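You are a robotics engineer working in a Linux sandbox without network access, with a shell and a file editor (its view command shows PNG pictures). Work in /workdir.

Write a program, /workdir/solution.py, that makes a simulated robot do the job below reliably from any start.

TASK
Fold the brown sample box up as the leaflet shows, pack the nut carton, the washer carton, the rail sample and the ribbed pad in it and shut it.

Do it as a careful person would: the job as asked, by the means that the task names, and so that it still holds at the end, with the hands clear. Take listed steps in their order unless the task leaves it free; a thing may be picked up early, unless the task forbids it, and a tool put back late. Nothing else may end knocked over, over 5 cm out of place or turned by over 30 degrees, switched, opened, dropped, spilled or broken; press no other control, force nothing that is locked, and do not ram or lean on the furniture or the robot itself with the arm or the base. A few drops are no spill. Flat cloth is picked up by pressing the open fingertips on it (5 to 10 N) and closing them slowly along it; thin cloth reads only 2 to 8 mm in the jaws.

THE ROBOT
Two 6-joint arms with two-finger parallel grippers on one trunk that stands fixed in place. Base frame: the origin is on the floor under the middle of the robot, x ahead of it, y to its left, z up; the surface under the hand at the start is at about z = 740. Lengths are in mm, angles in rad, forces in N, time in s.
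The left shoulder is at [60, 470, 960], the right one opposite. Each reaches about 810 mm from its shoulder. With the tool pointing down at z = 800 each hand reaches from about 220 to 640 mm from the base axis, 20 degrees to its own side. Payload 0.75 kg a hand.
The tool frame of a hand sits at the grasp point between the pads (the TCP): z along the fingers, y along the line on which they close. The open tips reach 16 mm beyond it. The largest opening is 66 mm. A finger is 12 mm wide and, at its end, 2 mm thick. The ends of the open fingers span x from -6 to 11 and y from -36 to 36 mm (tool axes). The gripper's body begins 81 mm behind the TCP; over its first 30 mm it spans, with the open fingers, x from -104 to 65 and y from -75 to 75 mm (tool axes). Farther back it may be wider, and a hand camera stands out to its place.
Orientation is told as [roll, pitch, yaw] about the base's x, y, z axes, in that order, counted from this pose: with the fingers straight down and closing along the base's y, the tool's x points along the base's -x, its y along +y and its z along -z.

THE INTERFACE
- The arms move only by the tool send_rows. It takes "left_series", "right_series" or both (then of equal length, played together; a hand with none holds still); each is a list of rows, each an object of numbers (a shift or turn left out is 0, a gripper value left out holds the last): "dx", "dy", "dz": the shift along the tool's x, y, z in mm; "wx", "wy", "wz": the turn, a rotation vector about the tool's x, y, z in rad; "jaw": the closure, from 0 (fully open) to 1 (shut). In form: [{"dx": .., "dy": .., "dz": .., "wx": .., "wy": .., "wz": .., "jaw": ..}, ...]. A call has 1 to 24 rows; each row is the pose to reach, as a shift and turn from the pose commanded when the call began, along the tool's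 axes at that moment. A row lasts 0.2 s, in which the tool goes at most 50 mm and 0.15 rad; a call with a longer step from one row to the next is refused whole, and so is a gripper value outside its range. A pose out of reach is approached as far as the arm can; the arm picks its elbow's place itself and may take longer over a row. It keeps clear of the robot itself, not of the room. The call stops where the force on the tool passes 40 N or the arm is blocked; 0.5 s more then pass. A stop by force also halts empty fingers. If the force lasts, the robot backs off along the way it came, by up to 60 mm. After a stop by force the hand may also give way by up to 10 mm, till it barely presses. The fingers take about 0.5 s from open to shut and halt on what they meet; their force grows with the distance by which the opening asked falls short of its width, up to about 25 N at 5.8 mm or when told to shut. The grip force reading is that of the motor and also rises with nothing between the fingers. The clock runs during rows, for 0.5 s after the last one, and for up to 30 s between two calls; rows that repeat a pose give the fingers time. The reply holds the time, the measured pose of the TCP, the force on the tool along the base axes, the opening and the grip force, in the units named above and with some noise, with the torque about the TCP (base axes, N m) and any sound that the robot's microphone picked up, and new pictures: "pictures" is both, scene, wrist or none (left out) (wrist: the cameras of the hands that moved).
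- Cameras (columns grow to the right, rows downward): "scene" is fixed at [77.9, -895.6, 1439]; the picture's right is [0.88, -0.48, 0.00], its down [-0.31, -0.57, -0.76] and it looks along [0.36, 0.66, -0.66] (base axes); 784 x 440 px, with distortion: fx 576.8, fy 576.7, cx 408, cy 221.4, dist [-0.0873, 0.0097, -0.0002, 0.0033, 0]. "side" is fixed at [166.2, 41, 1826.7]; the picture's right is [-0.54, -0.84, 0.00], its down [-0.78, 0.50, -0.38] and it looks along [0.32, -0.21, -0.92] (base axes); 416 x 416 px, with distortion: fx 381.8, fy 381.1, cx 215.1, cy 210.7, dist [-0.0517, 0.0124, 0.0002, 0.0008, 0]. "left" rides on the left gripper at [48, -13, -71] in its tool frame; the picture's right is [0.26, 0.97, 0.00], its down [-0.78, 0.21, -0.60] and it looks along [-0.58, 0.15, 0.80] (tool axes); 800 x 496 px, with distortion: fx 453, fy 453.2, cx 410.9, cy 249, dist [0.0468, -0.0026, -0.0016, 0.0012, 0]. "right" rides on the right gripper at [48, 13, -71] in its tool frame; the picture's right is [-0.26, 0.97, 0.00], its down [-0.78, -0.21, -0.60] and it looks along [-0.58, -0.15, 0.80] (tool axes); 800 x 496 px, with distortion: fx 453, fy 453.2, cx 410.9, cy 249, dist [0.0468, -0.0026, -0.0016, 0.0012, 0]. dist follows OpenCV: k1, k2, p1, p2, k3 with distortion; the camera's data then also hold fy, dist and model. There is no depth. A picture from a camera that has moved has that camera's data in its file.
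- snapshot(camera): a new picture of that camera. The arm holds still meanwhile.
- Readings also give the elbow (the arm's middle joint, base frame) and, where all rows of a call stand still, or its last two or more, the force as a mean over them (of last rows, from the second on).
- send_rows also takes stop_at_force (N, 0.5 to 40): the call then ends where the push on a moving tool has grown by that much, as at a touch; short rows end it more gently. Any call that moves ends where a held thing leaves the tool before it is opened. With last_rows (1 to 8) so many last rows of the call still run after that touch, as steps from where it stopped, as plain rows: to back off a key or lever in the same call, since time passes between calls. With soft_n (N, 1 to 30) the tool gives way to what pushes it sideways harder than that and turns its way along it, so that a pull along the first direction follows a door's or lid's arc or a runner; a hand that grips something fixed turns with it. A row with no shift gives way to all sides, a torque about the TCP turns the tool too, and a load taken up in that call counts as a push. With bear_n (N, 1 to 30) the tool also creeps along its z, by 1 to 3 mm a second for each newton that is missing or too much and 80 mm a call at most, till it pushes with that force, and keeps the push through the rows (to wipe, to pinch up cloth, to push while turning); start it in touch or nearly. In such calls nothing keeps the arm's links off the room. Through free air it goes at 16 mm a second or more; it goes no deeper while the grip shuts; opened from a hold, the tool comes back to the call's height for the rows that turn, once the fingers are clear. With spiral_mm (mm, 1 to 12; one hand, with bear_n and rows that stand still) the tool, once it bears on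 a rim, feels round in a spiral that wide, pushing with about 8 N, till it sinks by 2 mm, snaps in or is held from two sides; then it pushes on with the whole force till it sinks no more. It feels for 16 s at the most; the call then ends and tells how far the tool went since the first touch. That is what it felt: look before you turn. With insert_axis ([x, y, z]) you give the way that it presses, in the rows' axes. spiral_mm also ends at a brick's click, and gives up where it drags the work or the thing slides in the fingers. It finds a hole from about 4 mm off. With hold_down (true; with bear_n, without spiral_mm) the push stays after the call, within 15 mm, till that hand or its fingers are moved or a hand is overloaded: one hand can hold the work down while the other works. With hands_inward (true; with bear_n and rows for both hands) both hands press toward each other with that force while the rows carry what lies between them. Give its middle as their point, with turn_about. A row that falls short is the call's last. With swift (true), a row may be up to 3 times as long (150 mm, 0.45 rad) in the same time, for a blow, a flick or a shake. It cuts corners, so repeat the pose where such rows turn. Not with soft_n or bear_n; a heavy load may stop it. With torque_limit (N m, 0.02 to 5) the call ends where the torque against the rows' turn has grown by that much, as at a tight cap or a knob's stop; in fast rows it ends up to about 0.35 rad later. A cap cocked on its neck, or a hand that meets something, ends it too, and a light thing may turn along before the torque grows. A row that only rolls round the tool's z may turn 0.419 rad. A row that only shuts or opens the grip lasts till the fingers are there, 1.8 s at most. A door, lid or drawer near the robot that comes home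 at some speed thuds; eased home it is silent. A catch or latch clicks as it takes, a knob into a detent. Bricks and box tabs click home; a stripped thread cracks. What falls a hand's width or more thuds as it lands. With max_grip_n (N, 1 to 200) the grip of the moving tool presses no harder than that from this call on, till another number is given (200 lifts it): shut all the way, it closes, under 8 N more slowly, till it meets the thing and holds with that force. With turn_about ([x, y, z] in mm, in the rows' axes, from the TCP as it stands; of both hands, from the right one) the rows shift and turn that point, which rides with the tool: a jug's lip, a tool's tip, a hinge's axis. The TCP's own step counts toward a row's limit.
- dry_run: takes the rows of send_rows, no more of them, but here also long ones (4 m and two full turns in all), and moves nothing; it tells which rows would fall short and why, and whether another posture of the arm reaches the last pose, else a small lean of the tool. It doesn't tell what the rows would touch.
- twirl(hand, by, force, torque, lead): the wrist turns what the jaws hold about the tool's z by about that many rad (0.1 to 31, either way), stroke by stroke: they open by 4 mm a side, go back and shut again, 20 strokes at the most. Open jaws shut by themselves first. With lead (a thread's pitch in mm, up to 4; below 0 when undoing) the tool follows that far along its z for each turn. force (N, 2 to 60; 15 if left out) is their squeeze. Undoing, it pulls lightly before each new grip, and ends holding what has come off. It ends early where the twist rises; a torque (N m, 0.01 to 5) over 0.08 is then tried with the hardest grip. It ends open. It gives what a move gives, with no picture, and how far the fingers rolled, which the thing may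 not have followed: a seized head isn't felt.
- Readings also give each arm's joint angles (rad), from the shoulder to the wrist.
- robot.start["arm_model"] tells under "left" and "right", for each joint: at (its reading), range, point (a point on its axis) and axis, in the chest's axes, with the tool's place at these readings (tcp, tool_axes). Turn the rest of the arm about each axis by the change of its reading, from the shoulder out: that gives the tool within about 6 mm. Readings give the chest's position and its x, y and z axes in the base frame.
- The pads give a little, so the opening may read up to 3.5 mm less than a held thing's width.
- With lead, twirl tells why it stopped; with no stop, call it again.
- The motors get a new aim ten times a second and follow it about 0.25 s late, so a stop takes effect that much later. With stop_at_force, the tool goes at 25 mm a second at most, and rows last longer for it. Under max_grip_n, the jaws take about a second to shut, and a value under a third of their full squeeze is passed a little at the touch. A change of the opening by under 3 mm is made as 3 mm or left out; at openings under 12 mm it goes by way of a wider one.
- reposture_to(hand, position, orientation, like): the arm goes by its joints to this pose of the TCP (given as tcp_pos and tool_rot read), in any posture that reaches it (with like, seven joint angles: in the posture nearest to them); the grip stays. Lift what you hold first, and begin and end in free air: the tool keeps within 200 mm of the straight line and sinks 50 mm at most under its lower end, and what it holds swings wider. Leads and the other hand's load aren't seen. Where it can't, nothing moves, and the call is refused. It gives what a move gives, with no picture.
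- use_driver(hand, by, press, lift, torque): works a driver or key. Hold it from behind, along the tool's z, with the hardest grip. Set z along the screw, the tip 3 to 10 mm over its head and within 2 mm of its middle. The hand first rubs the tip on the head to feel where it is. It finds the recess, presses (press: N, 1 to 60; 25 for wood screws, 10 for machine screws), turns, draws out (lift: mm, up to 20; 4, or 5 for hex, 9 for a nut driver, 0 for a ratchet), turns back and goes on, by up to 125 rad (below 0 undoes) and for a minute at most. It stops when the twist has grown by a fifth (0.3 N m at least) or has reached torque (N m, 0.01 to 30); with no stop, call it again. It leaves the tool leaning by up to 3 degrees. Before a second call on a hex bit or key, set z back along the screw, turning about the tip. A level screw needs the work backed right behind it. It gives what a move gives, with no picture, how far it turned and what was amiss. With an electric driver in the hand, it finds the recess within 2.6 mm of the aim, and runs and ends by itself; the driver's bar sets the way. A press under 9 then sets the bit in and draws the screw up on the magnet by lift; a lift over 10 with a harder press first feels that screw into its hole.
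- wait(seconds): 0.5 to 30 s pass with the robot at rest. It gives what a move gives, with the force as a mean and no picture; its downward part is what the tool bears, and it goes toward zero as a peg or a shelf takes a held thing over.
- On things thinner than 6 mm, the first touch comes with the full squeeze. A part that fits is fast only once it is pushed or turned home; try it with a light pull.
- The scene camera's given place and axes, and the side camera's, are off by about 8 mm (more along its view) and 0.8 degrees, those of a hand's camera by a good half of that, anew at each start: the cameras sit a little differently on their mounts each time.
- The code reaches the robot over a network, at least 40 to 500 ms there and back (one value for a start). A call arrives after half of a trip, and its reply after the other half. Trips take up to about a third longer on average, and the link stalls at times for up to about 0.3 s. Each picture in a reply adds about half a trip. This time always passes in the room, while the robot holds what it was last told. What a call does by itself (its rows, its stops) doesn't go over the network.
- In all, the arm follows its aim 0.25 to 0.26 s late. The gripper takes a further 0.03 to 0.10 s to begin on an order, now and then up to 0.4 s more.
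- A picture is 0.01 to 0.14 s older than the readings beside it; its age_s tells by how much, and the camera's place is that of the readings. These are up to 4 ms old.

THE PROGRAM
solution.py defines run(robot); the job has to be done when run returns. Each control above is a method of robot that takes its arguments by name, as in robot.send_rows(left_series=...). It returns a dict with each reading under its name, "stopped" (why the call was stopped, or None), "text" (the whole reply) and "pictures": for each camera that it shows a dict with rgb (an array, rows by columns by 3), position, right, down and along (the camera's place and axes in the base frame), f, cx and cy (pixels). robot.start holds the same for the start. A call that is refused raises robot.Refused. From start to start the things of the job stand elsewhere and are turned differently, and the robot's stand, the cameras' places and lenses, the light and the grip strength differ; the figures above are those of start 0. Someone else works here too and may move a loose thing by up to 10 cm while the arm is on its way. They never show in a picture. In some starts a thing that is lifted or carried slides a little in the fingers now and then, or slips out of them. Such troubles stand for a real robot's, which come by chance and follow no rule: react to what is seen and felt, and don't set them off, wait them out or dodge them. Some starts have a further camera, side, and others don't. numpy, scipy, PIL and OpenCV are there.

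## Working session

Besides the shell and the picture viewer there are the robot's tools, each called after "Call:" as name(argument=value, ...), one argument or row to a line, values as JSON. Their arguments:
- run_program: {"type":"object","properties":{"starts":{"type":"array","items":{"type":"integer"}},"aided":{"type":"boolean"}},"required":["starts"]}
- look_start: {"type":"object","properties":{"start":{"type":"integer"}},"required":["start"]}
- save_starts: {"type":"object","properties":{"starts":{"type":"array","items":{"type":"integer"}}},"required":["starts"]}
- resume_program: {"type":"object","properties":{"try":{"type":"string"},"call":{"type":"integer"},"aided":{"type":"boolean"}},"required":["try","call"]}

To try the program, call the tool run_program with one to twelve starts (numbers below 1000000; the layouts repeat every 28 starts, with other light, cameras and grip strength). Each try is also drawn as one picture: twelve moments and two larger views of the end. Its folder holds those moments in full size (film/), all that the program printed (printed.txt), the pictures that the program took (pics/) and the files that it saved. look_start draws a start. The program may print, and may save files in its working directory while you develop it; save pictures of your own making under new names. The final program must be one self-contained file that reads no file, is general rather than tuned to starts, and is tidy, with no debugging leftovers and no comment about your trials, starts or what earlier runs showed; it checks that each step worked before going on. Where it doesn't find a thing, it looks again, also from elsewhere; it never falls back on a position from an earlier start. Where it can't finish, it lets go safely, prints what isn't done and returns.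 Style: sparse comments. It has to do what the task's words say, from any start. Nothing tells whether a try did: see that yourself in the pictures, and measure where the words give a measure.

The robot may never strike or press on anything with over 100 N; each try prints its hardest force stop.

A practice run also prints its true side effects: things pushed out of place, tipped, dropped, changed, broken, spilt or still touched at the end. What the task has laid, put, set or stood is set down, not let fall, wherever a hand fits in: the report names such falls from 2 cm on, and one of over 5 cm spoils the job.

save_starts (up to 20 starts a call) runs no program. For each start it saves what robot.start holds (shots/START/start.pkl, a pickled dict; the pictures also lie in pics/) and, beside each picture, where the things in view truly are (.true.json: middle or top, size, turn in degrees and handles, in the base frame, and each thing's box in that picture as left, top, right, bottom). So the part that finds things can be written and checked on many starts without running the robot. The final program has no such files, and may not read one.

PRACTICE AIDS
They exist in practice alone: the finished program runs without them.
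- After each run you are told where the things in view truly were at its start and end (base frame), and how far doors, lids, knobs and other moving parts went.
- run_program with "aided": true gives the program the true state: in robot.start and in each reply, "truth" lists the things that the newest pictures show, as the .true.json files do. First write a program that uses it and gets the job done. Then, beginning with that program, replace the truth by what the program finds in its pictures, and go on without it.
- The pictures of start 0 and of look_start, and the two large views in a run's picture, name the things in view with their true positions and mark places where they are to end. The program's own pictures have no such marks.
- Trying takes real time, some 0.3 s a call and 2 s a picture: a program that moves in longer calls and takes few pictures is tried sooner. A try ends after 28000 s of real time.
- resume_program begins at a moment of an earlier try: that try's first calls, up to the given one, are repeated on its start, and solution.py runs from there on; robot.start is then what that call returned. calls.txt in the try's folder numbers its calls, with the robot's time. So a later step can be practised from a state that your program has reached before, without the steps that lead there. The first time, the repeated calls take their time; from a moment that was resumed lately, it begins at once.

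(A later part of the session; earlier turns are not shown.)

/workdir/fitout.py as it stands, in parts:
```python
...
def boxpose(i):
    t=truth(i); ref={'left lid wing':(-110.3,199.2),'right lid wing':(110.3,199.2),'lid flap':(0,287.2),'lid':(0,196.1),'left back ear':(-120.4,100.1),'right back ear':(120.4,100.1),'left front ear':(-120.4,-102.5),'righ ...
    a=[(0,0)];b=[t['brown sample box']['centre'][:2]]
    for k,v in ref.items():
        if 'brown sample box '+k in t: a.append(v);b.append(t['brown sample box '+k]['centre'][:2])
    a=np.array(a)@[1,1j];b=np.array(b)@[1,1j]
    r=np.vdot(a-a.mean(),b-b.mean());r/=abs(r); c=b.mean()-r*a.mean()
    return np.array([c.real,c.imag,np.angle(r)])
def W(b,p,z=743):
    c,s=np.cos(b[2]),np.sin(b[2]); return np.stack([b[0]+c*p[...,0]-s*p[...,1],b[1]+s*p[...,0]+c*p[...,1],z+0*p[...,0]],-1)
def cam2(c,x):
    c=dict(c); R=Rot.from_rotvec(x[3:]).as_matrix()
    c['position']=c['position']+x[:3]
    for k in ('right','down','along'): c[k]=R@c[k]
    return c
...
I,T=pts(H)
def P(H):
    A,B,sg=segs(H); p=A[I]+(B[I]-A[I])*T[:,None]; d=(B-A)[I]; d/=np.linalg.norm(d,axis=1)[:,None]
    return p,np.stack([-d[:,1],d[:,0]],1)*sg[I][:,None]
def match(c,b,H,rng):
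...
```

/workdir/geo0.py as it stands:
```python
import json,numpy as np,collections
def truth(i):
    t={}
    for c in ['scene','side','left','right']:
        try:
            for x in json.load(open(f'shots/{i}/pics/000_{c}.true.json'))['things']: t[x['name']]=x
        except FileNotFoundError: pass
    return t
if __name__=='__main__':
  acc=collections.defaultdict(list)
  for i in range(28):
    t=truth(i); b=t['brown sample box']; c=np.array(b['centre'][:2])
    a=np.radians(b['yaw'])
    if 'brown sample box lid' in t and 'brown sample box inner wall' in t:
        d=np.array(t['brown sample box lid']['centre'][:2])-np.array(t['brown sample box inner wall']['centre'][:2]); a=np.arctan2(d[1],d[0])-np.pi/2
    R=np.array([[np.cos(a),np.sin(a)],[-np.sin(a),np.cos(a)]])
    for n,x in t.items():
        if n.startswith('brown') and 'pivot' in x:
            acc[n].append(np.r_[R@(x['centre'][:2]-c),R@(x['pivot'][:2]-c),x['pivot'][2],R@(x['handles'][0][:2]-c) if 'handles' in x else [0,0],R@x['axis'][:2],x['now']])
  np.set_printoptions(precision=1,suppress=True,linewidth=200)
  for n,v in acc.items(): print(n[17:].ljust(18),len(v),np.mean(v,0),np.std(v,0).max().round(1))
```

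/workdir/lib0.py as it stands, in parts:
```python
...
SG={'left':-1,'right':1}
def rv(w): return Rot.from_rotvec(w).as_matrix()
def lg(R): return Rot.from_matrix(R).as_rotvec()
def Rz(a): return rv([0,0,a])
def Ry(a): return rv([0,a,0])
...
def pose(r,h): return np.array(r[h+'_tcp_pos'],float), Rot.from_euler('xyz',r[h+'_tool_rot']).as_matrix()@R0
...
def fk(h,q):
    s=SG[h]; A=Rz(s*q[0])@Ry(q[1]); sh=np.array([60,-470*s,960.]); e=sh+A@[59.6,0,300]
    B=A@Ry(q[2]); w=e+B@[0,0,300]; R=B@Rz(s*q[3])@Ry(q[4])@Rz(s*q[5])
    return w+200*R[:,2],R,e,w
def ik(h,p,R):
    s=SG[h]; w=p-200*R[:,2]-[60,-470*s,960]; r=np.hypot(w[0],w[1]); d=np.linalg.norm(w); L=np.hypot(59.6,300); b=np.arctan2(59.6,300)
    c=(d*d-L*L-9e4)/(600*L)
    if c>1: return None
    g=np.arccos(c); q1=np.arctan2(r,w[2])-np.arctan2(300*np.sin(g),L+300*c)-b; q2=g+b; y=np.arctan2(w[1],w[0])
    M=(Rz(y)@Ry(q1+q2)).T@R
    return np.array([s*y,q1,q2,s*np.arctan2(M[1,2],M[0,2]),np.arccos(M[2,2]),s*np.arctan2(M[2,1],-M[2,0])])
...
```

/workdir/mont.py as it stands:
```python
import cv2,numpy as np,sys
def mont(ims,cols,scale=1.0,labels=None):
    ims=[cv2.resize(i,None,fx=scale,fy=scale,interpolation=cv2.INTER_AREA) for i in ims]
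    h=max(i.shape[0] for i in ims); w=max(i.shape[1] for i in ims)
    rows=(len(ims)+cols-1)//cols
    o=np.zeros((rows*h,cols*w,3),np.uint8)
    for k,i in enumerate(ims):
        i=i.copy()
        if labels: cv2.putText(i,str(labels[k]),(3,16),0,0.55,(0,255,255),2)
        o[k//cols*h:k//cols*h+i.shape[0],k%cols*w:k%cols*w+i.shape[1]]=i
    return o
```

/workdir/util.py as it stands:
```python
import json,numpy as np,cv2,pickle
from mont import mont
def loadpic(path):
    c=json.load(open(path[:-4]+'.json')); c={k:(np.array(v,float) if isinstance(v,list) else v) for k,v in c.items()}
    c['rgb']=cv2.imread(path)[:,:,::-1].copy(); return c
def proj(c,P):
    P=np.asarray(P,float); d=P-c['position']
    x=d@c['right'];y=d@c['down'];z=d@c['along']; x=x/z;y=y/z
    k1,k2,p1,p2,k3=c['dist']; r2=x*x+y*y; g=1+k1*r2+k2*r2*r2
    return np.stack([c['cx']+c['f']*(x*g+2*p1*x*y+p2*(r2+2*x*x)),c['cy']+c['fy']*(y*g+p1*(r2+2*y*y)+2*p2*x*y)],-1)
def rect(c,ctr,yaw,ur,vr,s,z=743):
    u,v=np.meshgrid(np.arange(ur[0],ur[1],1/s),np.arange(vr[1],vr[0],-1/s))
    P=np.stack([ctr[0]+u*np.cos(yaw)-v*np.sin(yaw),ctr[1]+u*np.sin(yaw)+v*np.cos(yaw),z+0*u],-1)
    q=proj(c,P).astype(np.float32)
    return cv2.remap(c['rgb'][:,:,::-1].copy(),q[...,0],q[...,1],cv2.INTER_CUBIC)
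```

View /workdir/v/m.png

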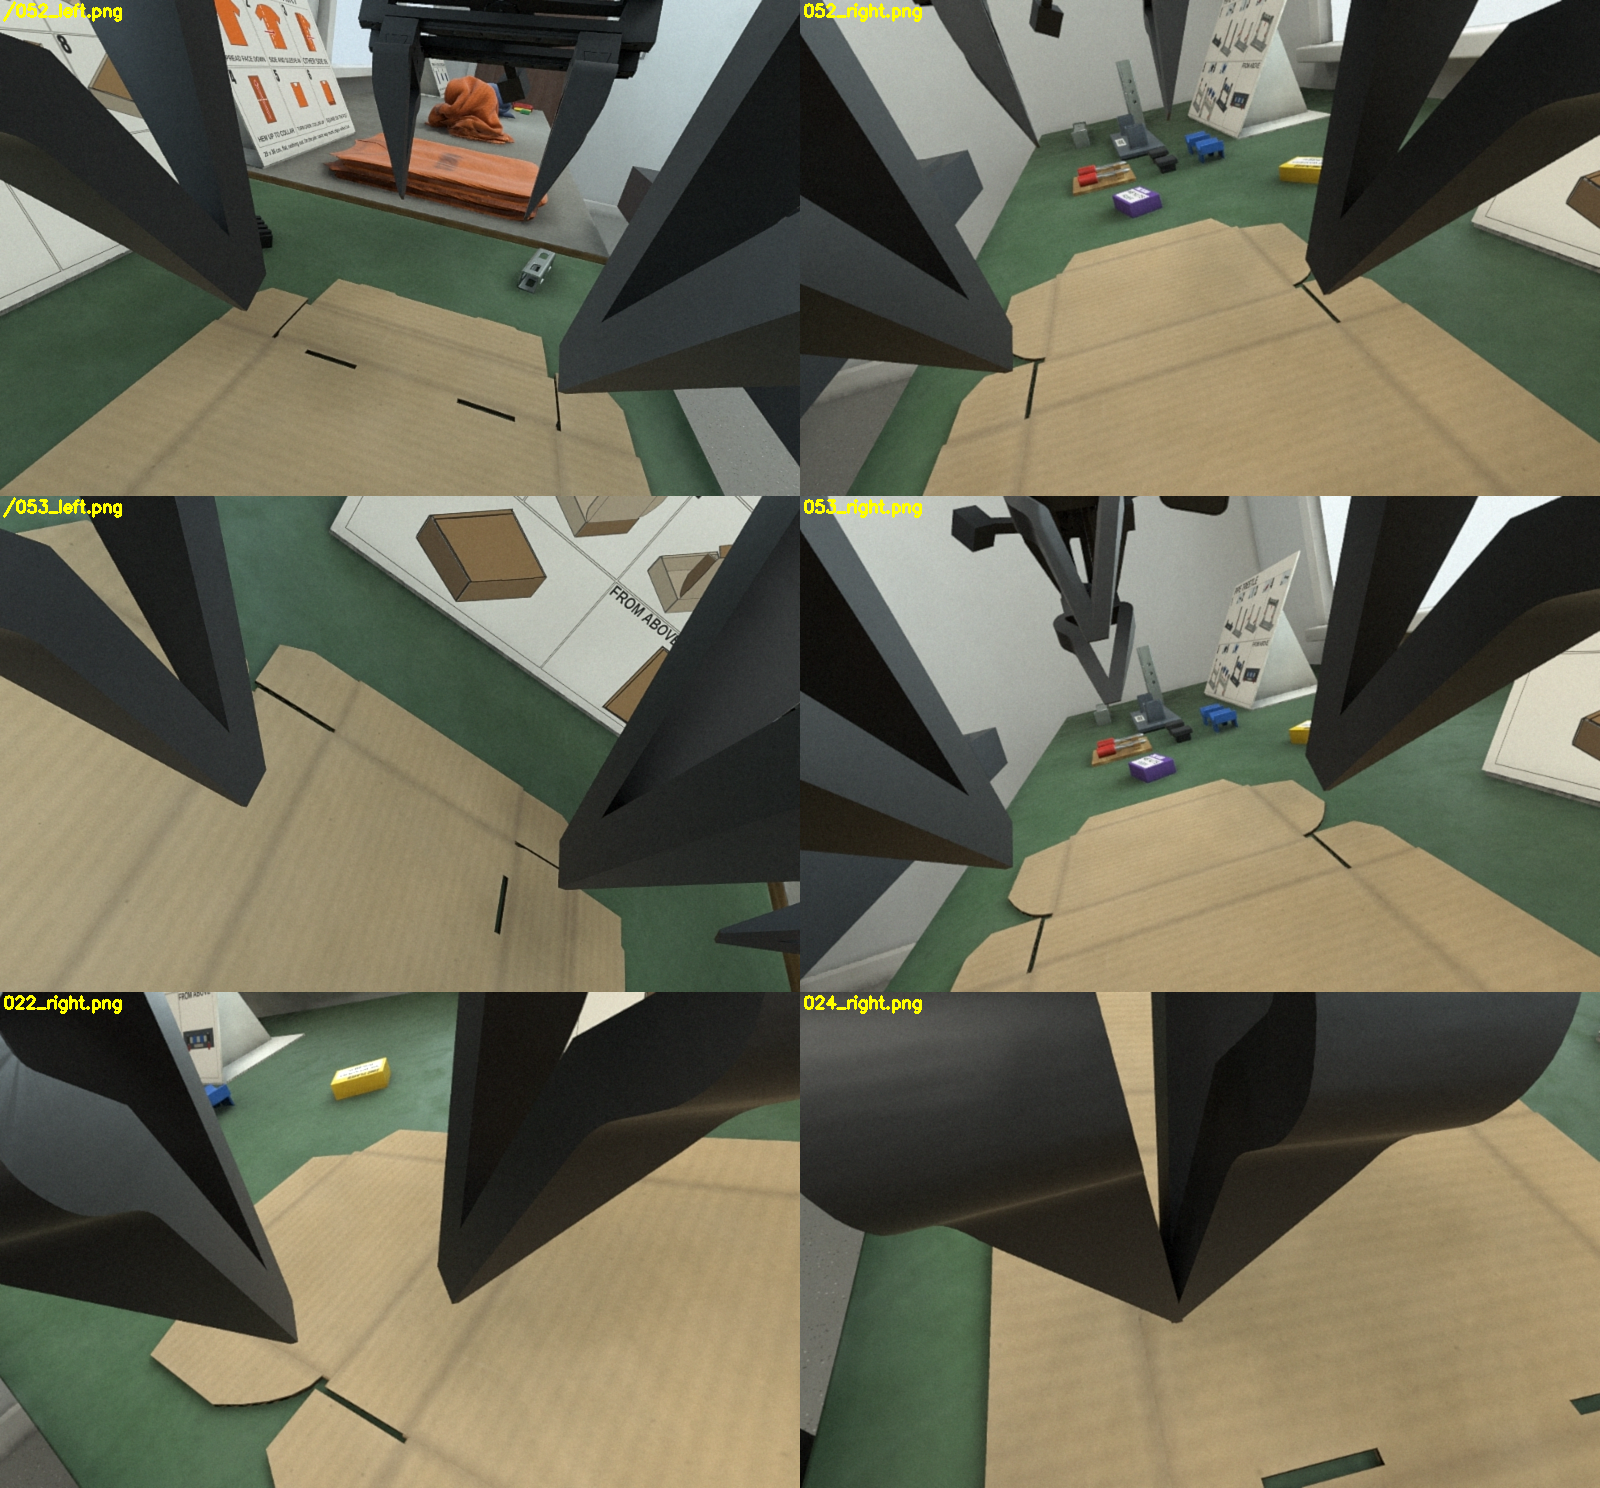

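```bash
cd /workdir; cat > fitcal.py <<'E'
import fitout as F
from fitout import *
from lib0 import *
import sys
H=np.array([[75.2,306.9],[86.9,267.8],[92.2,267.6],[92.4,260.6],[131.6,245.2],[131.6,174.1],[117.4,148.2],[104.6,135.0],[91.9,130.5],[99.4,128.6],[132.4,128.6],[142.4,108.7],[142.4,73.3],[144.9,73.3],[144.9,-73.3],[143,-73.3],[143,-111.8],[133,-131.8],[99.5,-131.8],[93,-132.0],[92,-176.1],[69.5,-176.1],[69.5,-179.1],[37.3,-179.1],[37.3,-176.1],[0,-176.1]])
np.set_printoptions(precision=1,suppress=True,linewidth=200)
out={}
for st in (22,24):
  d=f'runs/004_start{st}'; b=boxpose(st); log=pickle.load(open(d+'/log.pkl','rb'))
  for h in SG:
    fs=sorted(glob.glob(d+f'/pics/*_{h}.png')); L=[l for l in log if h in l['pictures']]; assert len(fs)==len(L)
    D=[]; x0=np.zeros(6)
    for f,l in zip(fs,L):
        c=loadpic(f); best=None
        for x in (x0,np.zeros(6)):
          for rng in (45,30,20,10,5,4):
            g,q,m=match(cam2(c,x),b,H,rng)
            if g.sum()<15: break
            p=W(b,P(H)[0])[g]
            r=least_squares(lambda x:np.r_[((proj(cam2(c,x),p)-q[g])*m[g]).sum(1),x[:3]/10,x[3:]/0.1],x,loss='cauchy',f_scale=rng/4,x_scale=[1,1,1,.003,.003,.003]); x=r.x
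          n=(abs(r.fun[:-6])<0.7).sum() if g.sum()>=15 else 0
          if best is None or n>best[0]: best=(n,x,p,q[g],m[g],g)
        n,x,p,q,m,g=best
        if n<40: continue
        x0=x; t=pose(l,h)[0]; tt=c['position']+x[:3]+Rot.from_rotvec(x[3:]).apply(t-c['position'])
        if st==22: print(st,h,l['tag'],n,'tcp',t,'err',tt-t,np.degrees(x[3:]),np.delete(l[h+'_joint angles'],2))
        c.pop('rgb'); D.append(dict(c=c,l=l,x=x,p=p,q=q,m=m,n=n,f=f,g=g))
    out[st,h]=D
pickle.dump(out,open('cal.pkl','wb'))
E
time python3 fitcal.py
```

```text
22 left  45 tcp [391.2 143.1 944.7] err [-0.2  3.3  0.1] [-0.7  0.5  2.1] [0.8 0.4 1.4 0.  1.4 0.8]
22 left cal0 82 tcp [261.9   7.  818.2] err [3.2 4.4 2. ] [-1.   1.   2.6] [ 1.2  0.6  1.5 -0.3  0.9  0.3]
22 left cal2 79 tcp [316.8 -12.4 895. ] err [3.3 3.9 3.6] [-0.6  1.4  2.2] [1.  0.6 1.2 0.3 1.2 0.2]
22 left cal4 63 tcp [298.7  73.8 844.5] err [1.1 4.5 0.3] [-0.7  0.7  2.3] [1.  0.5 1.6 0.2 1.  0.8]
22 left cal5 41 tcp [438.3 -22.4 804.8] err [ 1.5  1.5 -0.9] [-0.1  0.5  3.2] [0.9 0.9 1.  0.2 0.8 1. ]
22 left cal6 52 tcp [281.2  61.5 832. ] err [2.7 3.4 2. ] [-0.5  1.1  2.6] [1.  0.5 1.7 0.2 0.9 0.7]
22 left cal7 103 tcp [461.7 122.4 808.9] err [ 2.4 -0.1  5.9] [-1.   1.2  2.7] [ 0.6  0.7  1.4  0.2  0.9 -1.1]
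22 left cal9 42 tcp [403.4 139.7 815.3] err [ 2.9 -2.7  1.7] [-1.6  1.3  2.7] [ 0.8  0.6  1.5 -0.   1.  -1.1]
22 left cal11 95 tcp [313.8 103.4 862.5] err [2.4 3.6 1.9] [-1.1  0.9  2.7] [ 1.   0.3  1.8 -0.1  0.8  0.1]
22 left cal12 95 tcp [471.   79.3 909.2] err [2.  2.2 3.3] [-1.8  1.2  2.1] [ 0.8  0.7  1.1 -0.   1.2 -1.1]
22 left cal13 113 tcp [312.6 110.  898.2] err [ 2.  -0.7  1.7] [-1.2  1.   2.4] [ 1.   0.3  1.7 -0.1  1.  -0.5]
22 left cal14 66 tcp [295.9  26.4 860.2] err [3.5 4.2 2.6] [-1.1  1.2  2.5] [ 1.1  0.5  1.6 -0.   0.8  0.1]
22 left see 102 tcp [378.8  63.2 901.1] err [4.1 4.8 5.6] [-1.1  1.6  2.6] [ 0.8  0.4  1.6  0.5  0.8 -1.1]
22 left see 67 tcp [380.1  60.5 902.1] err [1.8 3.1 0.3] [-0.7  0.9  2.2] [0.8 0.4 1.6 0.5 0.8 0.4]
22 right  79 tcp [ 323.8 -139.7  994.9] err [-5.9 -9.9  0.6] [-0.6  3.1  0.2] [0.9 0.2 1.5 0.  1.4 0.9]
22 right cal0 64 tcp [ 368.5 -163.9  816.2] err [ 6.6 -8.8  0.1] [-0.5  3.6 -1.5] [ 0.8  0.4  1.9 -0.   0.7 -1. ]
22 right cal1 81 tcp [ 326.5 -126.1  834. ] err [  4.8 -11.9  -0.9] [-0.8  3.4 -1.2] [ 0.9  0.4  1.8 -0.   0.9  0.1]
22 right cal2 126 tcp [298.3  10.1 896.3] err [  4.4 -12.3   1.2] [-0.6  3.6  0.2] [1.  0.6 1.2 0.2 1.2 0.4]
22 right cal3 94 tcp [258.2 -57.  847.3] err [ 1.8 -9.6  0. ] [-0.5  3.3 -0.5] [1.  0.4 1.8 0.4 0.8 0.7]
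22 right cal4 114 tcp [384.8  12.3 907.9] err [  6.9 -12.2  -1.1] [-0.3  3.9  0.6] [ 0.9  0.7  1.   0.2  1.2 -0.1]
22 right cal5 148 tcp [276.5 -84.2 837.6] err [ 10.5 -13.   -2.5] [-1.7  3.1 -1.9] [ 1.1  0.3  2.  -0.1  0.5 -0.4]
22 right cal6 99 tcp [277.5  25.2 830.5] err [  7.  -15.   -0.9] [-1.5  3.4 -0.7] [1.1 0.7 1.3 0.  1.  0.4]
22 right cal7 69 tcp [407.9 -51.  802.2] err [  4.6 -13.7  -2.2] [-0.7  3.  -1. ] [ 0.9  0.8  1.2 -0.1  1.1  0.1]
22 right cal8 59 tcp [ 367.3 -123.9  824. ] err [  8.4 -13.7  -3.7] [-1.2  2.7 -1.8] [ 0.9  0.5  1.8 -0.3  0.8 -0.4]
22 right cal9 68 tcp [ 393.1 -100.4  864.9] err [  2.6 -10.   -0.8] [ 0.4  3.4 -0.1] [0.8 0.5 1.5 0.2 1.  0.3]
22 right cal10 97 tcp [ 297.7 -176.1  893.7] err [  4.4 -13.3  -6.1] [-1.3  2.7 -1.7] [ 0.9  0.   2.1 -0.2  0.6  0.5]
22 right cal11 95 tcp [338.5 -53.3 794.7] err [ 17.4 -19.3  -3.4] [-2.1  1.4 -3. ] [ 1.1  0.6  1.8 -0.7  0.4  0.7]
22 right cal12 58 tcp [421.8 -33.8 820.1] err [ 6.8 -9.7  1.5] [-0.2  4.2 -0.2] [ 0.9  0.9  0.9 -0.   1.3 -1. ]
22 right cal13 72 tcp [ 333.9 -118.8  787.2] err [  6.7 -13.2  -3.5] [-0.8  2.9 -1.4] [ 0.9  0.5  1.9 -0.   0.6  0.1]
22 right cal14 92 tcp [279.3  21.5 869.9] err [  8.8 -12.6  -3.5] [-1.2  3.3 -0.5] [1.1 0.5 1.6 0.2 0.7 0.1]
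22 right see 143 tcp [377.3 -92.3 881.4] err [ 7.1 -5.9  2.7] [1.  3.7 0.2] [ 0.7  0.4  1.7  0.6  0.7 -1.2]
22 right see 164 tcp [ 379.7 -108.9  874.9] err [10.4 -1.2  4.5] [2.6 3.  0.5] [ 0.6  0.4  1.9  1.   0.7 -1.6]
real	0m6.865s
user	0m6.942s
sys	0m0.096s
```

```bash
cd /workdir; cat > fitcal2.py <<'E'
from fitout import *
from lib0 import *
np.set_printoptions(precision=2,suppress=True,linewidth=200)
out=pickle.load(open('cal.pkl','rb'))
def axes(h,q):
    s=SG[h]; sh=np.array([60,-470*s,960.]); A0=Rz(s*q[0]); A=A0@Ry(q[1]); e=sh+A@[59.6,0,300]; B=A@Ry(q[2]); w=e+B@[0,0,300]; Cc=B@Rz(s*q[3]); R=Cc@Ry(q[4])
    return np.array([sh,sh,e,w,w,w]),np.array([[0,0,s],A0[:,1],A0[:,1],s*B[:,2],Cc[:,1],s*R[:,2]])
def grav(h,q):
    p,R,e,w=fk(h,q); o,a=axes(h,q); ms=[(1,0.8,(o[1]+e)/2),(2,0.85,(e+w)/2),(5,0.9,w+90*R[:,2])]
    return np.array([sum(m*9.81e-3*np.cross(c-o[j],[0,0,-1])@a[j] for k,m,c in ms if k>=j) for j in range(6)])
def model(h,D,th,mode):
    q=np.delete(D['l'][h+'_joint angles'],2); p0,Ra,_,_=fk(h,q)
    g=grav(h,q)
    dq=th[:6].copy()
    if mode>=1: dq+=th[12:18]*g
    if mode>=2: dq+=th[18:24]*np.tanh(g/0.05)
    p1,Rb,_,_=fk(h,q+dq); c=dict(D['c']); dR=Rb@Ra.T
    c['position']=p1+dR@(c['position']-p0)+Rb@th[6:9]; M=Rb@rv(th[9:12])@Ra.T
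    for k in ('right','down','along'): c[k]=M@c[k]
    return c,p1-p0,lg(dR)
for (st,h),DD in out.items():
  for mode in (0,1,2):
    sig=np.r_[[.05]*6,[4]*3,[.008]*3,[.01,.01,.01,.03,.03,.03],[.01]*6]
    def f(th):
        r=[]
        for D in DD:
            c=model(h,D,th,mode)[0]; r.append(((proj(c,D['p'])-D['q'])*D['m']).sum(1)*0.3)
        return np.concatenate(r+[th/sig])
    r=least_squares(f,np.zeros(24),loss='soft_l1',x_scale=sig); th=r.x
    e=[]
    for D in DD:
        c=model(h,D,th,mode)[0]; ct=cam2(D['c'],D['x']); Rm=np.array([c[k] for k in('right','down','along')]);Rt=np.array([ct[k] for k in('right','down','along')])
        t=np.array([0,0,100.]); e.append(np.r_[ct['position']+Rt.T@t-c['position']-Rm.T@t,np.degrees(lg(Rt.T@Rm))])
    e=np.array(e)
    print(st,h,mode,'cost',round(r.cost),'dq',np.degrees(th[:6]),'cam',th[6:9],np.degrees(th[9:12]),'\n    flex',np.degrees(th[12:18]),'bl',np.degrees(th[18:]),'med',np.median(abs(e),0))
E
time python3 fitcal2.py
```

```text
22 left 0 cost 42 dq [-0.5   0.05  0.01  1.52  0.11  1.23] cam [-1.14  3.07 -2.43] [-0.2  -0.34 -0.05] 
    flex [0. 0. 0. 0. 0. 0.] bl [0. 0. 0. 0. 0. 0.] med [0.54 1.52 0.88 0.24 0.09 0.09]
22 left 1 cost 41 dq [-0.5  -0.21  0.04  1.54  0.16  1.25] cam [-1.27  3.04 -1.75] [-0.2  -0.3  -0.04] 
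    flex [ 0.    0.02  0.01  0.3  -0.01  0.  ] bl [0. 0. 0. 0. 0. 0.] med [0.45 1.48 0.89 0.23 0.12 0.08]
22 left 2 cost 39 dq [-0.51 -0.18  0.11  1.54  0.21  1.25] cam [-1.41  3.07 -2.1 ] [-0.16 -0.28 -0.05] 
    flex [ 0.    0.02 -0.02  0.94  0.32 -0.  ] bl [ 0.   -0.01  0.   -0.1  -0.1   0.  ] med [0.47 1.6  0.91 0.23 0.1  0.08]
22 right 0 cost 201 dq [-1.54  0.89 -1.35  2.61  3.46 -1.74] cam [ 0.15 -6.99 -2.34] [-0.55  0.04  0.09] 
    flex [0. 0. 0. 0. 0. 0.] bl [0. 0. 0. 0. 0. 0.] med [0.34 1.1  1.37 0.22 0.25 0.17]
22 right 1 cost 126 dq [-1.56  2.73 -2.85  2.67  3.75 -1.76] cam [ 2.12 -6.47 -5.87] [-0.42 -0.34  0.07] 
    flex [-0.   -0.13  0.22 -0.29 -0.48  0.  ] bl [0. 0. 0. 0. 0. 0.] med [0.52 1.04 0.85 0.15 0.32 0.19]
22 right 2 cost 125 dq [-1.56  2.74 -2.85  2.67  3.77 -1.76] cam [ 2.2  -6.42 -6.04] [-0.42 -0.36  0.07] 
    flex [-0.   -0.13  0.23 -0.14 -0.69  0.  ] bl [ 0.    0.08 -0.08 -0.02  0.05  0.  ] med [0.56 1.07 0.84 0.15 0.34 0.2 ]
24 left 0 cost 108 dq [-0.06  0.36 -0.77 -0.15  1.37  0.12] cam [-1.25 -0.92  1.94] [-0.36  0.19  0.02] 
    flex [0. 0. 0. 0. 0. 0.] bl [0. 0. 0. 0. 0. 0.] med [0.6  0.75 0.44 0.17 0.22 0.12]
24 left 1 cost 83 dq [-0.07  1.06 -1.41 -0.13  1.49  0.07] cam [-0.51 -0.65  1.63] [-0.35  0.03  0.02] 
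    flex [ 0.   -0.06  0.11  0.34  0.22  0.  ] bl [0. 0. 0. 0. 0. 0.] med [0.69 0.69 0.53 0.17 0.22 0.13]
24 left 2 cost 82 dq [-0.07  1.02 -1.41 -0.12  1.47  0.08] cam [-0.48 -0.67  1.73] [-0.37  0.02  0.02] 
    flex [-0.   -0.06  0.13  0.3  -0.08  0.  ] bl [ 0.    0.04 -0.05  0.02  0.09  0.  ] med [0.64 0.71 0.51 0.17 0.23 0.13]
24 right 0 cost 102 dq [ 1.37  0.08 -0.03 -3.25 -0.84  1.82] cam [ 1.25 -0.88 -6.15] [-0.1   0.47  0.03] 
    flex [0. 0. 0. 0. 0. 0.] bl [0. 0. 0. 0. 0. 0.] med [0.97 0.92 0.54 0.1  0.13 0.15]
24 right 1 cost 98 dq [ 1.38  0.14 -0.09 -3.26 -0.85  1.85] cam [ 1.28 -0.78 -6.04] [-0.08  0.45  0.02] 
    flex [-0.   -0.01  0.01  0.06  0.33  0.  ] bl [0. 0. 0. 0. 0. 0.] med [0.99 0.91 0.59 0.07 0.14 0.14]
24 right 2 cost 93 dq [ 1.4   0.09 -0.09 -3.31 -0.89  1.87] cam [ 1.24 -0.95 -5.99] [-0.12  0.49  0.03] 
    flex [-0.   -0.    0.02 -0.93  0.2   0.  ] bl [-0.    0.   -0.    0.18  0.04  0.  ] med [0.99 0.85 0.58 0.09 0.14 0.16]
real	0m25.195s
user	0m38.064s
sys	0m0.060s
```

```bash
cd /workdir; python3 -c "
from util import *
ims=[]
for f in ['runs/003_start0/pics/003_right.png','runs/004_start22/pics/022_right.png']:
    im=cv2.imread(f); im=(255*(im/255.)**0.5).astype(np.uint8)
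    for x0 in ((230,540) if '003_r' in f else (270,450)):
        ims.append(cv2.resize(im[110:290,x0:x0+140],None,fx=3,fy=3,interpolation=cv2.INTER_CUBIC))
cv2.imwrite('v/m.png',mont(ims,4))
c=dict(position=np.array([48,13,-71.]),right=np.array([-.2555,.9668,0]),down=np.array([-.777,-.2053,-.595]),along=np.array([-.5752,-.152,.8037]),f=453,fy=453.2,cx=410.9,cy=249,dist=[0.0468,-0.0026,-0.0016,0.0012,0])
print(proj(c,[[-6,-33,16],[6,-33,16],[-6,33,16],[6,33,16]]))
from lib0 import *
for h in SG:
  A=[]
  for i in range(28):
    s=pickle.load(open(f'shots/{i}/start.pkl','rb')); p,R=pose(s,h); c=s['pictures'][h]
    A.append(np.r_[R.T@(c['position']-p),R.T@c['right'],R.T@c['down'],R.T@c['along'],c['cx'],c['cy']])
  print(np.mean(A,0).round(4),np.std(A,0).round(4))
"
```

```text
[[281.84812879 247.41230225]
 [258.9635661  205.25380054]
 [565.37071022 184.04012531]
 [562.05142614 132.07935327]]
[ 4.80125e+01 -1.26227e+01 -7.06286e+01  2.55900e-01  9.66700e-01
 -3.00000e-04 -7.75800e-01  2.05200e-01 -5.96600e-01 -5.76700e-01
  1.52900e-01  8.02500e-01  4.10900e+02  2.49000e+02] [3.316e-01 3.075e-01 1.446e-01 1.100e-03 3.000e-04 9.000e-04 7.000e-04
 1.000e-03 8.000e-04 9.000e-04 1.000e-03 6.000e-04 0.000e+00 0.000e+00]
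[ 4.81707e+01  1.25820e+01 -7.03042e+01 -2.56000e-01  9.66700e-01
 -3.00000e-04 -7.75900e-01 -2.05600e-01 -5.96500e-01 -5.76600e-01
 -1.52500e-01  8.02700e-01  4.10900e+02  2.49000e+02] [8.074e-01 8.410e-01 2.073e-01 1.300e-03 3.000e-04 8.000e-04 6.000e-04
 1.200e-03 8.000e-04 8.000e-04 1.000e-03 6.000e-04 0.000e+00 0.000e+00]
```

View /workdir/v/m.png

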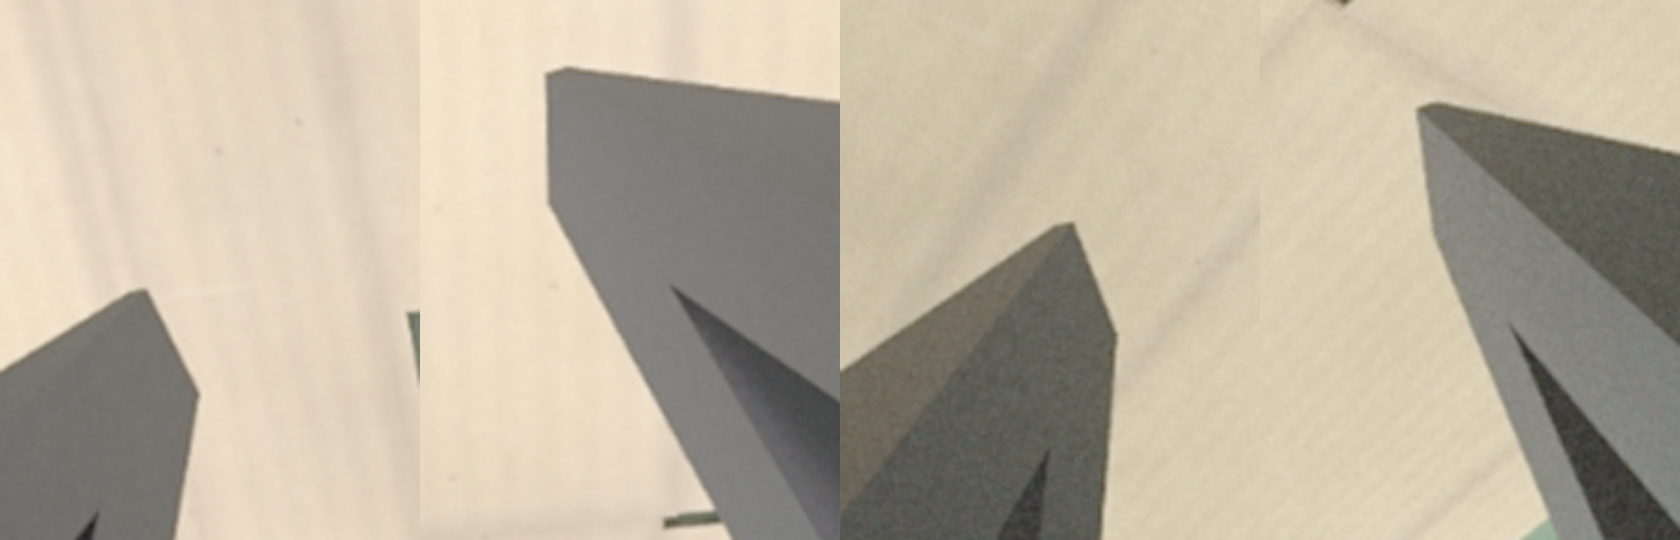

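```bash
cd /workdir; cat > fitfing.py <<'E'
from fitout import *
from lib0 import *
np.set_printoptions(precision=2,suppress=True,linewidth=200)
def hcam(h,c,x):
    s=SG[h]; c=dict(c); R=rv(x[3:])
    c.update(position=np.array([48.1,12.6*s,-70.5])+x[:3],right=R@[-.256*s,.9667,0],down=R@[-.7759,-.2054*s,-.5965],along=R@[-.5766,-.1527*s,.8026]); return c
V=np.array([[-20,0.5,-16],[-5,0,16],[5,0,16],[5,1.5,16],[20,12,-12]],float)
def FP(V,w):
    p=[];d=[];sg=[]
    for s in (1,-1):
        U=(V+[0,w/2,0])*[1,s,1]
        for a,b,n in ((0,1,14),(1,2,8),(3,4,14)):
            t=np.linspace(.12,.88,n)[:,None]; p+=list(U[a]+(U[b]-U[a])*t); d+=[(U[b]-U[a])/np.linalg.norm(U[b]-U[a])]*n; sg+=[s]*n
    return np.array(p),np.array(d),np.array(sg)
def fm(c,V,w,rng):
    p,d,sg=FP(V,w); q=proj(c,p); t=proj(c,p+d)-q; t/=np.linalg.norm(t,axis=1)[:,None]; m=np.stack([t[:,1],-t[:,0]],1)*sg[:,None]
    s=np.arange(-rng-2,rng+2.1,.5); g=q[:,None]+m[:,None]*s[None,:,None]
    f=c['rgb'].astype(float); f=f[...,0]*1.5-f[...,2]
    v=map_coordinates(f,[g[...,1],g[...,0]],order=1,mode='nearest'); gr=v[:,6:-2]-v[:,2:-6]; k=gr.argmax(1)
    return gr.max(1)>25,q+m*s[4:-4][k][:,None],m
D=[]
for st in range(28):
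    for h in SG: D.append([st,h,[(loadpic(f'shots/{st}/pics/000_{h}.png'),66)],np.zeros(6)])
for st in (22,24):
    d=f'runs/004_start{st}'; log=pickle.load(open(d+'/log.pkl','rb'))
    for h in SG:
        fs=sorted(glob.glob(d+f'/pics/*_{h}.png')); L=[l for l in log if h in l['pictures']]
        D[st*2+(h=='right')][2]+=[(loadpic(f),l[h+'_gripper_width']) for f,l in list(zip(fs,L))[8:16]]
sig=np.array([3,3,3,.005,.005,.005])
def res(d,V,x,M): return np.concatenate([((proj(hcam(d[1],c,x),FP(V,w)[0][g])-q[g])*m[g]).sum(1) for (c,w),(g,q,m) in zip(d[2],M)])
for it,rng in enumerate((40,30,20,12,8,5,4,3,3,3)):
    MM=[]
    for d in D:
        M=[fm(hcam(d[1],c,d[3]),V,w,rng) for c,w in d[2]]; MM.append(M)
        r=least_squares(lambda x:np.r_[res(d,V,x,M),x/sig],d[3],loss='cauchy',f_scale=max(rng/5,.6),x_scale=sig); d[3]=r.x; d[4:]=[(abs(r.fun[:-6])<1).mean(),(abs(r.fun[:-6])<1).sum()]
    if it>=1:
        G=[(d,M) for d,M in zip(D,MM) if d[5]>(10 if it<5 else 35)]
        V0=V.copy(); V=least_squares(lambda v:np.concatenate([res(d,v.reshape(-1,3),d[3],M) for d,M in G]+[(v-V0.ravel())*.5]),V.ravel(),loss='cauchy',f_scale=max(rng/5,.6)).x.reshape(-1,3)
        mean=np.mean([d[3][:3] for d,M in G],0)*[1,0,1]; V-=mean
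        for d in D: d[3][:3]-=mean
print(V.round(2).tolist(),len(G),np.std([d[3] for d,M in G],0))
for d in D[:4]+D[44:50]: print(d[0],d[1],d[3][:3],np.degrees(d[3][3:]),d[4:])
E
time python3 fitfing.py
```

```text
[[-27.15, 4.83, -50.81], [-22.67, -0.12, 2.3], [-12.95, 0.23, 5.79], [-12.11, 1.98, 3.23], [3.22, 15.34, -27.07]] 35 [4.42 2.39 4.09 0.01 0.01 0.01]
0 left [ 3.35 -0.63 -3.25] [ -0.1  -15.29   1.29] [np.float64(0.9183673469387755), np.int64(45)]
0 right [ 3.71 -2.68  2.39] [  0.33 -15.09   0.08] [np.float64(0.9814814814814815), np.int64(53)]
1 left [-0.55  0.88 -2.95] [  0.29 -14.8   -0.41] [np.float64(0.9772727272727273), np.int64(43)]
1 right [ 0.69  2.12 -3.24] [  0.29 -14.91   0.36] [np.float64(0.9791666666666666), np.int64(47)]
22 left [-1.71  2.46  1.17] [ -0.27 -15.33  -0.73] [np.float64(0.9791231732776617), np.int64(469)]
22 right [ 1.13 -3.58  3.38] [  0.12 -15.17   0.2 ] [np.float64(0.9847908745247148), np.int64(518)]
23 left [5.79 9.32 0.07] [ -0.01 -14.54  -0.  ] [np.float64(0.9333333333333333), np.int64(14)]
23 right [0.08 3.21 1.95] [  0.41 -14.61  -0.02] [np.float64(1.0), np.int64(37)]
24 left [-1.92 -1.41  3.39] [ -0.41 -14.75  -0.6 ] [np.float64(0.9696312364425163), np.int64(447)]
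24 right [ 3.32 -1.47 -3.47] [ -0.   -14.72   0.14] [np.float64(0.9943820224719101), np.int64(531)]
real	0m27.101s
user	0m36.495s
sys	0m0.195s
```

```bash
cd /workdir; python3 - <<'E'
s=open('fitfing.py').read()
s=s.replace("""        mean=np.mean([d[3][:3] for d,M in G],0)*[1,0,1]; V-=mean
        for d in D: d[3][:3]-=mean""","""        Rg=Ry(-np.mean([d[3][4] for d,M in G])); c0=np.array([48.1,0,-70.5]); V=(V-c0)@Rg.T+c0
        for d in D: d[3][:3]=Rg@d[3][:3]; d[3][3:]=lg(Rg@rv(d[3][3:]))
        mean=np.mean([d[3][:3] for d,M in G],0)*[1,0,1]; V-=mean
        for d in D: d[3][:3]-=mean""")
s=s.replace("V=np.array([[-20,0.5,-16],[-5,0,16],[5,0,16],[5,1.5,16],[20,12,-12]],float)","V=(np.array([[-27.15, 4.83, -50.81], [-22.67, -0.12, 2.3], [-12.95, 0.23, 5.79], [-12.11, 1.98, 3.23], [3.22, 15.34, -27.07]])-[48.1,0,-70.5])@Ry(np.radians(15)).T+[48.1,0,-70.5]")
s=s.replace("d[5]>(10 if it<5 else 35)","d[5]>(20 if it<5 else 35)")
open('fitfing.py','w').write(s)
E
time python3 fitfing.py
```

```text
[[-19.53, 4.73, -32.91], [-1.63, -0.09, 18.05], [6.82, 0.08, 18.44], [8.4, 2.24, 17.19], [16.0, 17.9, -20.01]] 33 [3.74 2.27 4.73 0.01 0.   0.01]
0 left [-0.53 -3.14  3.83] [-0.04 -0.52  0.25] [np.float64(0.9555555555555556), np.int64(43)]
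0 right [ 4.11 -2.97  1.23] [ 0.24 -0.09 -0.09] [np.float64(0.9818181818181818), np.int64(54)]
1 left [-1.27  1.25 -2.91] [ 0.38  0.06 -0.29] [np.float64(0.9772727272727273), np.int64(43)]
1 right [-0.08  1.49 -3.74] [ 0.13 -0.01  0.04] [np.float64(0.9791666666666666), np.int64(47)]
22 left [-1.44  2.81  1.37] [-0.22 -0.38 -0.54] [np.float64(0.9936842105263158), np.int64(472)]
22 right [ 1.83 -3.98  2.76] [-0.02 -0.14  0.02] [np.float64(0.9788053949903661), np.int64(508)]
23 left [2.11 0.95 0.39] [ 0.02  0.07 -0.02] [np.float64(0.9411764705882353), np.int64(16)]
23 right [0.24 3.08 3.69] [ 0.15 -0.01 -0.15] [np.float64(1.0), np.int64(38)]
24 left [-0.94 -0.85  3.56] [-0.28  0.16 -0.3 ] [np.float64(0.9913606911447084), np.int64(459)]
24 right [ 2.31 -1.94 -4.36] [-0.17  0.18 -0.03] [np.float64(0.9961977186311787), np.int64(524)]
real	0m13.261s
user	0m16.254s
sys	0m0.080s
```

```bash
cd /workdir; cat > lag.py <<'E'
from lib0 import *
np.set_printoptions(precision=1,suppress=True,linewidth=200)
exec(open('fitcal2.py').read().split("def model")[0].split("out=pickle.load(open('cal.pkl','rb'))")[1])
for st in (22,24):
  log=pickle.load(open(f'runs/004_start{st}/log.pkl','rb'))
  for h in SG:
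    X=[];Y=[];G=[]
    for a,l in zip(log,log[1:]):
        p0,Ra=a['C'][h]; p1,Rb=l['C'][h]
        if np.allclose(p0,p1): continue
        qc=ik(h,p1,Rb); qp=ik(h,p1+(p0-p1)*.1,Rb@rv(.1*lg(Rb.T@Ra))); q=np.delete(l[h+'_joint angles'],2)
        X.append(qc-qp);Y.append(q-qc);G.append(grav(h,qc))
        if st==24 and h=='right': print(np.sign(X[-1]).astype(int),Y[-1]*1e3,G[-1])
    X,Y,G=map(np.array,(X,Y,G))
    for j in range(6):
        A=np.c_[np.tanh(X[:,j]/.004),G[:,j],np.ones(len(X))]; c=np.linalg.lstsq(A,Y[:,j]*1e3,rcond=1e-3)[0]; print(st,h,j,c,'sd',np.std(A@c-Y[:,j]*1e3).round(1),end=' | ')
    print()
E
python3 lag.py
```

```text
22 left 0 [-0.8  0.  -0.2] sd 1.6 | 22 left 1 [-12.3   2.4 -13.4] sd 2.5 | 22 left 2 [-5.7  2.8 -9.7] sd 3.4 | 22 left 3 [-1.3 14.2 -2. ] sd 4.9 | 22 left 4 [-3.5 27.2 -0.7] sd 4.6 | 22 left 5 [-3.4  0.   1.1] sd 3.6 | 
22 right 0 [-2.   0.  -0.4] sd 2.3 | 22 right 1 [-16.6   4.3 -23.8] sd 3.0 | 22 right 2 [-7.1 -0.5 -2.4] sd 5.4 | 22 right 3 [-1.1 37.3  1.5] sd 3.5 | 22 right 4 [-2.7  6.1  3.4] sd 4.5 | 22 right 5 [-2.4 -0.  -0.4] sd 5.4 | 
24 left 0 [-1.7  0.  -0.4] sd 1.8 | 24 left 1 [-14.6   2.8 -15.8] sd 2.9 | 24 left 2 [ -4.8   8.7 -30.5] sd 3.0 | 24 left 3 [-2.7 -3.2  3.5] sd 5.7 | 24 left 4 [-2.2 15.9 -0.4] sd 3.6 | 24 left 5 [-4.3  0.  -3.6] sd 4.3 | 
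[-1  1  1  1 -1 -1] [ 3.5 -8.1 -6.5  0.   3.3 -0.7] [ 0.   6.8  3.   0.   0.1 -0. ]
[ 1  1 -1  1  1  1] [-1.  -6.8  2.7  0.   5.1 -5. ] [ 0.   7.   3.2  0.   0.1 -0. ]
[ 1  1 -1  1  1  1] [-0.9 -6.1  6.4 -5.5 -3.7  0. ] [ 0.   8.5  3.8 -0.2  0.1 -0. ]
[-1 -1  1  1 -1  1] [  2.8  20.2 -11.6  -7.6   9.    1.1] [ 0.   6.9  3.4 -0.2  0.1  0. ]
[-1  1 -1 -1  1 -1] [ 2.8 -5.7  5.8 -2.6 -3.5  7. ] [ 0.   9.1  4.  -0.1  0.2  0. ]
[ 1 -1  1 -1 -1 -1] [ -1.9  15.2 -10.7  -1.2  11.    4.8] [ 0.   6.3  3.2  0.   0.3 -0. ]
[ 1  1 -1  1  1  1] [-2.  -0.8 -3.2 -9.5  6.8 -5.4] [ 0.   8.7  3.7 -0.   0.1 -0. ]
[-1  1 -1 -1  1 -1] [-1.1 -5.7  1.4  4.3  2.9  0.2] [0.  9.  3.6 0.1 0.1 0. ]
[ 1 -1  1 -1 -1 -1] [-2.1 20.3 -7.4  3.1  0.7  0.8] [0.  7.1 3.3 0.1 0.1 0. ]
[-1  1 -1  1  1  1] [ 2.9 -5.9  5.2 -2.5 -1.9  0.1] [ 0.   7.9  3.6 -0.1  0.1  0. ]
[ 1 -1  1 -1 -1  1] [-5.3 11.8 -6.1  5.5  2.  -5.1] [0.  4.9 3.4 0.1 0.2 0. ]
[ 1  1 -1 -1 -1  1] [ -3.1  -6.7   0.2  17.   12.  -17.7] [0.  7.4 3.  0.1 0.2 0. ]
[-1  1 -1 -1  1 -1] [ 2.3  0.8 -6.8 -3.3  5.6  4.4] [0.  9.6 3.8 0.  0.  0. ]
[ 1 -1  1 -1 -1  1] [ -0.2  22.4 -11.7   0.8  10.1  -3.1] [0.  7.  3.  0.  0.2 0. ]
[ 1  1 -1  1  1  1] [  0.7  -6.    9.9 -10.4  -3.    5.2] [ 0.   7.9  3.7 -0.1  0.3 -0. ]
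[ 1  1  1 -1  1 -1] [ -2.4  -5.3 -12.9   0.9   4.8   2.9] [0.  7.7 3.3 0.1 0.1 0. ]
[-1 -1 -1  1  1  1] [ -4.1   8.9  11.2   7.   -8.7 -13. ] [0.  3.5 3.8 0.  0.  0. ]
[ 1  1 -1  1 -1 -1] [-2.8 -8.  10.4  0.7  1.1  0.3] [ 0.   7.2  3.6 -0.3  0.1 -0. ]
[-1 -1  1  1  1 -1] [  1.8  18.8 -10.3  -6.3   6.7   8.9] [ 0.   6.7  3.3 -0.3 -0.   0. ]
24 right 0 [-1.6  0.  -0.3] sd 2.1 | 24 right 1 [-15.    3.3 -17.7] sd 3.1 | 24 right 2 [ -6.    4.  -16.5] sd 4.4 | 24 right 3 [-1.4 23.6  0.5] sd 4.9 | 24 right 4 [-3.5 -7.7  4.5] sd 4.6 | 24 right 5 [-4.2  0.  -0.6] sd 4.9 | 
```

```bash
cd /workdir; cat > lag2.py <<'E'
from lib0 import *
np.set_printoptions(precision=2,suppress=True,linewidth=200)
exec(open('fitcal2.py').read().split("def model")[0].split("out=pickle.load(open('cal.pkl','rb'))")[1])
for st in (22,24):
  log=pickle.load(open(f'runs/004_start{st}/log.pkl','rb'))
  for h in SG:
    T=[];Y=[];G=[]
    for l in log[1:]:
        p1,Rb=l['C'][h]; qc=ik(h,p1,Rb); q=np.delete(l[h+'_joint angles'],2); o,a=axes(h,q); p=pose(l,h)[0]
        T.append([np.cross(a[j],(p-o[j])/1e3)@l[h+'_ft_force']+a[j]@l[h+'_torque'] for j in range(6)]);Y.append(q-qc);G.append(grav(h,q))
    T,Y,G=map(np.array,(T,Y,G))
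    print(st,h,'tau sd',T.std(0),'max',abs(T).max(0))
    for j in range(6):
        A=np.c_[Y[:,j],G[:,j],np.ones(len(T))]; c=np.linalg.lstsq(A,T[:,j],rcond=None)[0]; print(j,c,'sd',np.std(A@c-T[:,j]).round(2),end=' | ')
    print()
E
python3 lag2.py
```

```text
22 left tau sd [0.38 0.6  2.29 0.15 1.47 0.05] max [1.12 2.66 4.18 0.4  2.82 0.13]
0 [101.33   0.     0.11] sd 0.36 | 1 [ 4.5   0.14 -0.37] sd 0.52 | 2 [367.26  -1.42   4.13] sd 1.59 | 3 [1.23 1.03 0.02] sd 0.12 | 4 [-9.37 10.98 -0.79] sd 1.27 | 5 [4.28 0.   0.01] sd 0.05 | 
22 right tau sd [0.34 0.66 2.13 0.16 1.4  0.04] max [1.13 2.07 4.4  0.53 3.15 0.1 ]
0 [-2.89  0.    0.05] sd 0.34 | 1 [24.68  0.08  0.03] sd 0.6 | 2 [106.02   0.86  -2.9 ] sd 1.9 | 3 [ 7.09  0.16 -0.05] sd 0.15 | 4 [-34.87   4.85  -0.21] sd 1.36 | 5 [-0.52  0.   -0.02] sd 0.04 | 
24 left tau sd [0.37 0.47 2.03 0.15 1.38 0.04] max [0.98 2.29 3.44 0.44 2.59 0.12]
0 [38.44  0.    0.09] sd 0.36 | 1 [24.99  0.08 -0.05] sd 0.36 | 2 [281.8   -2.87   9.18] sd 1.65 | 3 [ 4.2   0.99 -0.01] sd 0.12 | 4 [-141.9    14.45   -1.08] sd 1.09 | 5 [3.62 0.   0.01] sd 0.04 | 
24 right tau sd [0.33 0.67 2.08 0.14 1.35 0.05] max [1.21 1.85 4.37 0.39 3.2  0.11]
0 [9.09 0.   0.05] sd 0.32 | 1 [30.    0.04  0.09] sd 0.62 | 2 [130.2    0.33  -1.21] sd 1.83 | 3 [-0.79  0.36 -0.03] sd 0.14 | 4 [-21.67   4.33  -0.21] sd 1.31 | 5 [ 0.43  0.   -0.01] sd 0.05 | 
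```

```bash
cd /workdir; cat > fitcal3.py <<'E'
from fitout import *
from lib0 import *
np.set_printoptions(precision=4,suppress=True,linewidth=200)
out=pickle.load(open('cal.pkl','rb'))
M={(22,'left'):[-1.44,2.81,1.37,-0.22,-0.38,-0.54],(22,'right'):[1.83,-3.98,2.76,-0.02,-0.14,0.02],(24,'left'):[-0.94,-0.85,3.56,-0.28,0.16,-0.3],(24,'right'):[2.31,-1.94,-4.36,-0.17,0.18,-0.03]}
for (st,h),DD in out.items():
    s=SG[h]; x=np.array(M[st,h]); Rm=rv(np.radians(x[3:]))@np.array([[-.256*s,.9667,0],[-.7759,-.2054*s,-.5965],[-.5766,-.1527*s,.8026]]).T; pm=np.array([48.1,12.6*s,-70.5-2.2])+x[:3]
    sig=np.r_[[.05]*6,[2]*3,[.004]*3]
    def f(th):
        r=[]
        for D in DD:
            q=ik(h,*pose(D['l'],h)); p,R,_,_=fk(h,q+th[:6]); c=dict(D['c']); c['position']=p+R@(pm+th[6:9]); c['right'],c['down'],c['along']=(R@rv(th[9:])@Rm).T
            r.append(((proj(c,D['p'])-D['q'])*D['m']).sum(1)*0.3)
        return np.concatenate(r+[th/sig])
    r=least_squares(f,np.zeros(12),loss='soft_l1',x_scale=sig); print(st,h,round(r.cost),r.x.round(4).tolist())
E
python3 fitcal3.py
```

```text
22 left 43 [-0.0085, -0.0, 0.0022, 0.0257, 0.0005, 0.0134, 0.2892, -0.2631, -1.9619, 0.0004, 0.0007, -0.0]
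22 right 208 [-0.0288, 0.0166, -0.0237, 0.0457, 0.06, -0.0311, -1.105, -3.1037, -3.19, -0.0089, 0.0011, 0.0001]
24 left 100 [-0.0016, 0.007, -0.013, -0.0024, 0.0237, -0.0034, -0.1455, -0.5377, -0.028, -0.0018, -0.0, 0.0001]
24 right 87 [0.0226, 0.0026, -0.0011, -0.0568, -0.0142, 0.0312, -0.7423, 0.868, 0.1246, 0.0008, 0.0035, -0.0]
```

```bash
cd /workdir; python3 -c "
from util import *
ims=[]
for i,cam,z in [(11,'scene',833),(20,'scene',833),(21,'scene',833),(14,'side',833),(1,'side',740),(21,'side',740)]:
    im=rect(loadpic(f'shots/{i}/pics/000_{cam}.png'),(0,0),0,(-300,900),(-800,800),0.5,z=z)
    im=(255*(im/255.)**0.6).astype(np.uint8)
    for x in range(-300,900,100): cv2.line(im,((x+300)//2,0),((x+300)//2,800),(0,0,255) if x==0 else (0,160,160),1)
    for y in range(-800,800,200): cv2.line(im,(0,(800-y)//2),(600,(800-y)//2),(0,0,255) if y==0 else (0,160,160),1)
    ims.append(im)
cv2.imwrite('v/m.png',mont(ims,3,0.9))
"
```

```text
(no output)
```

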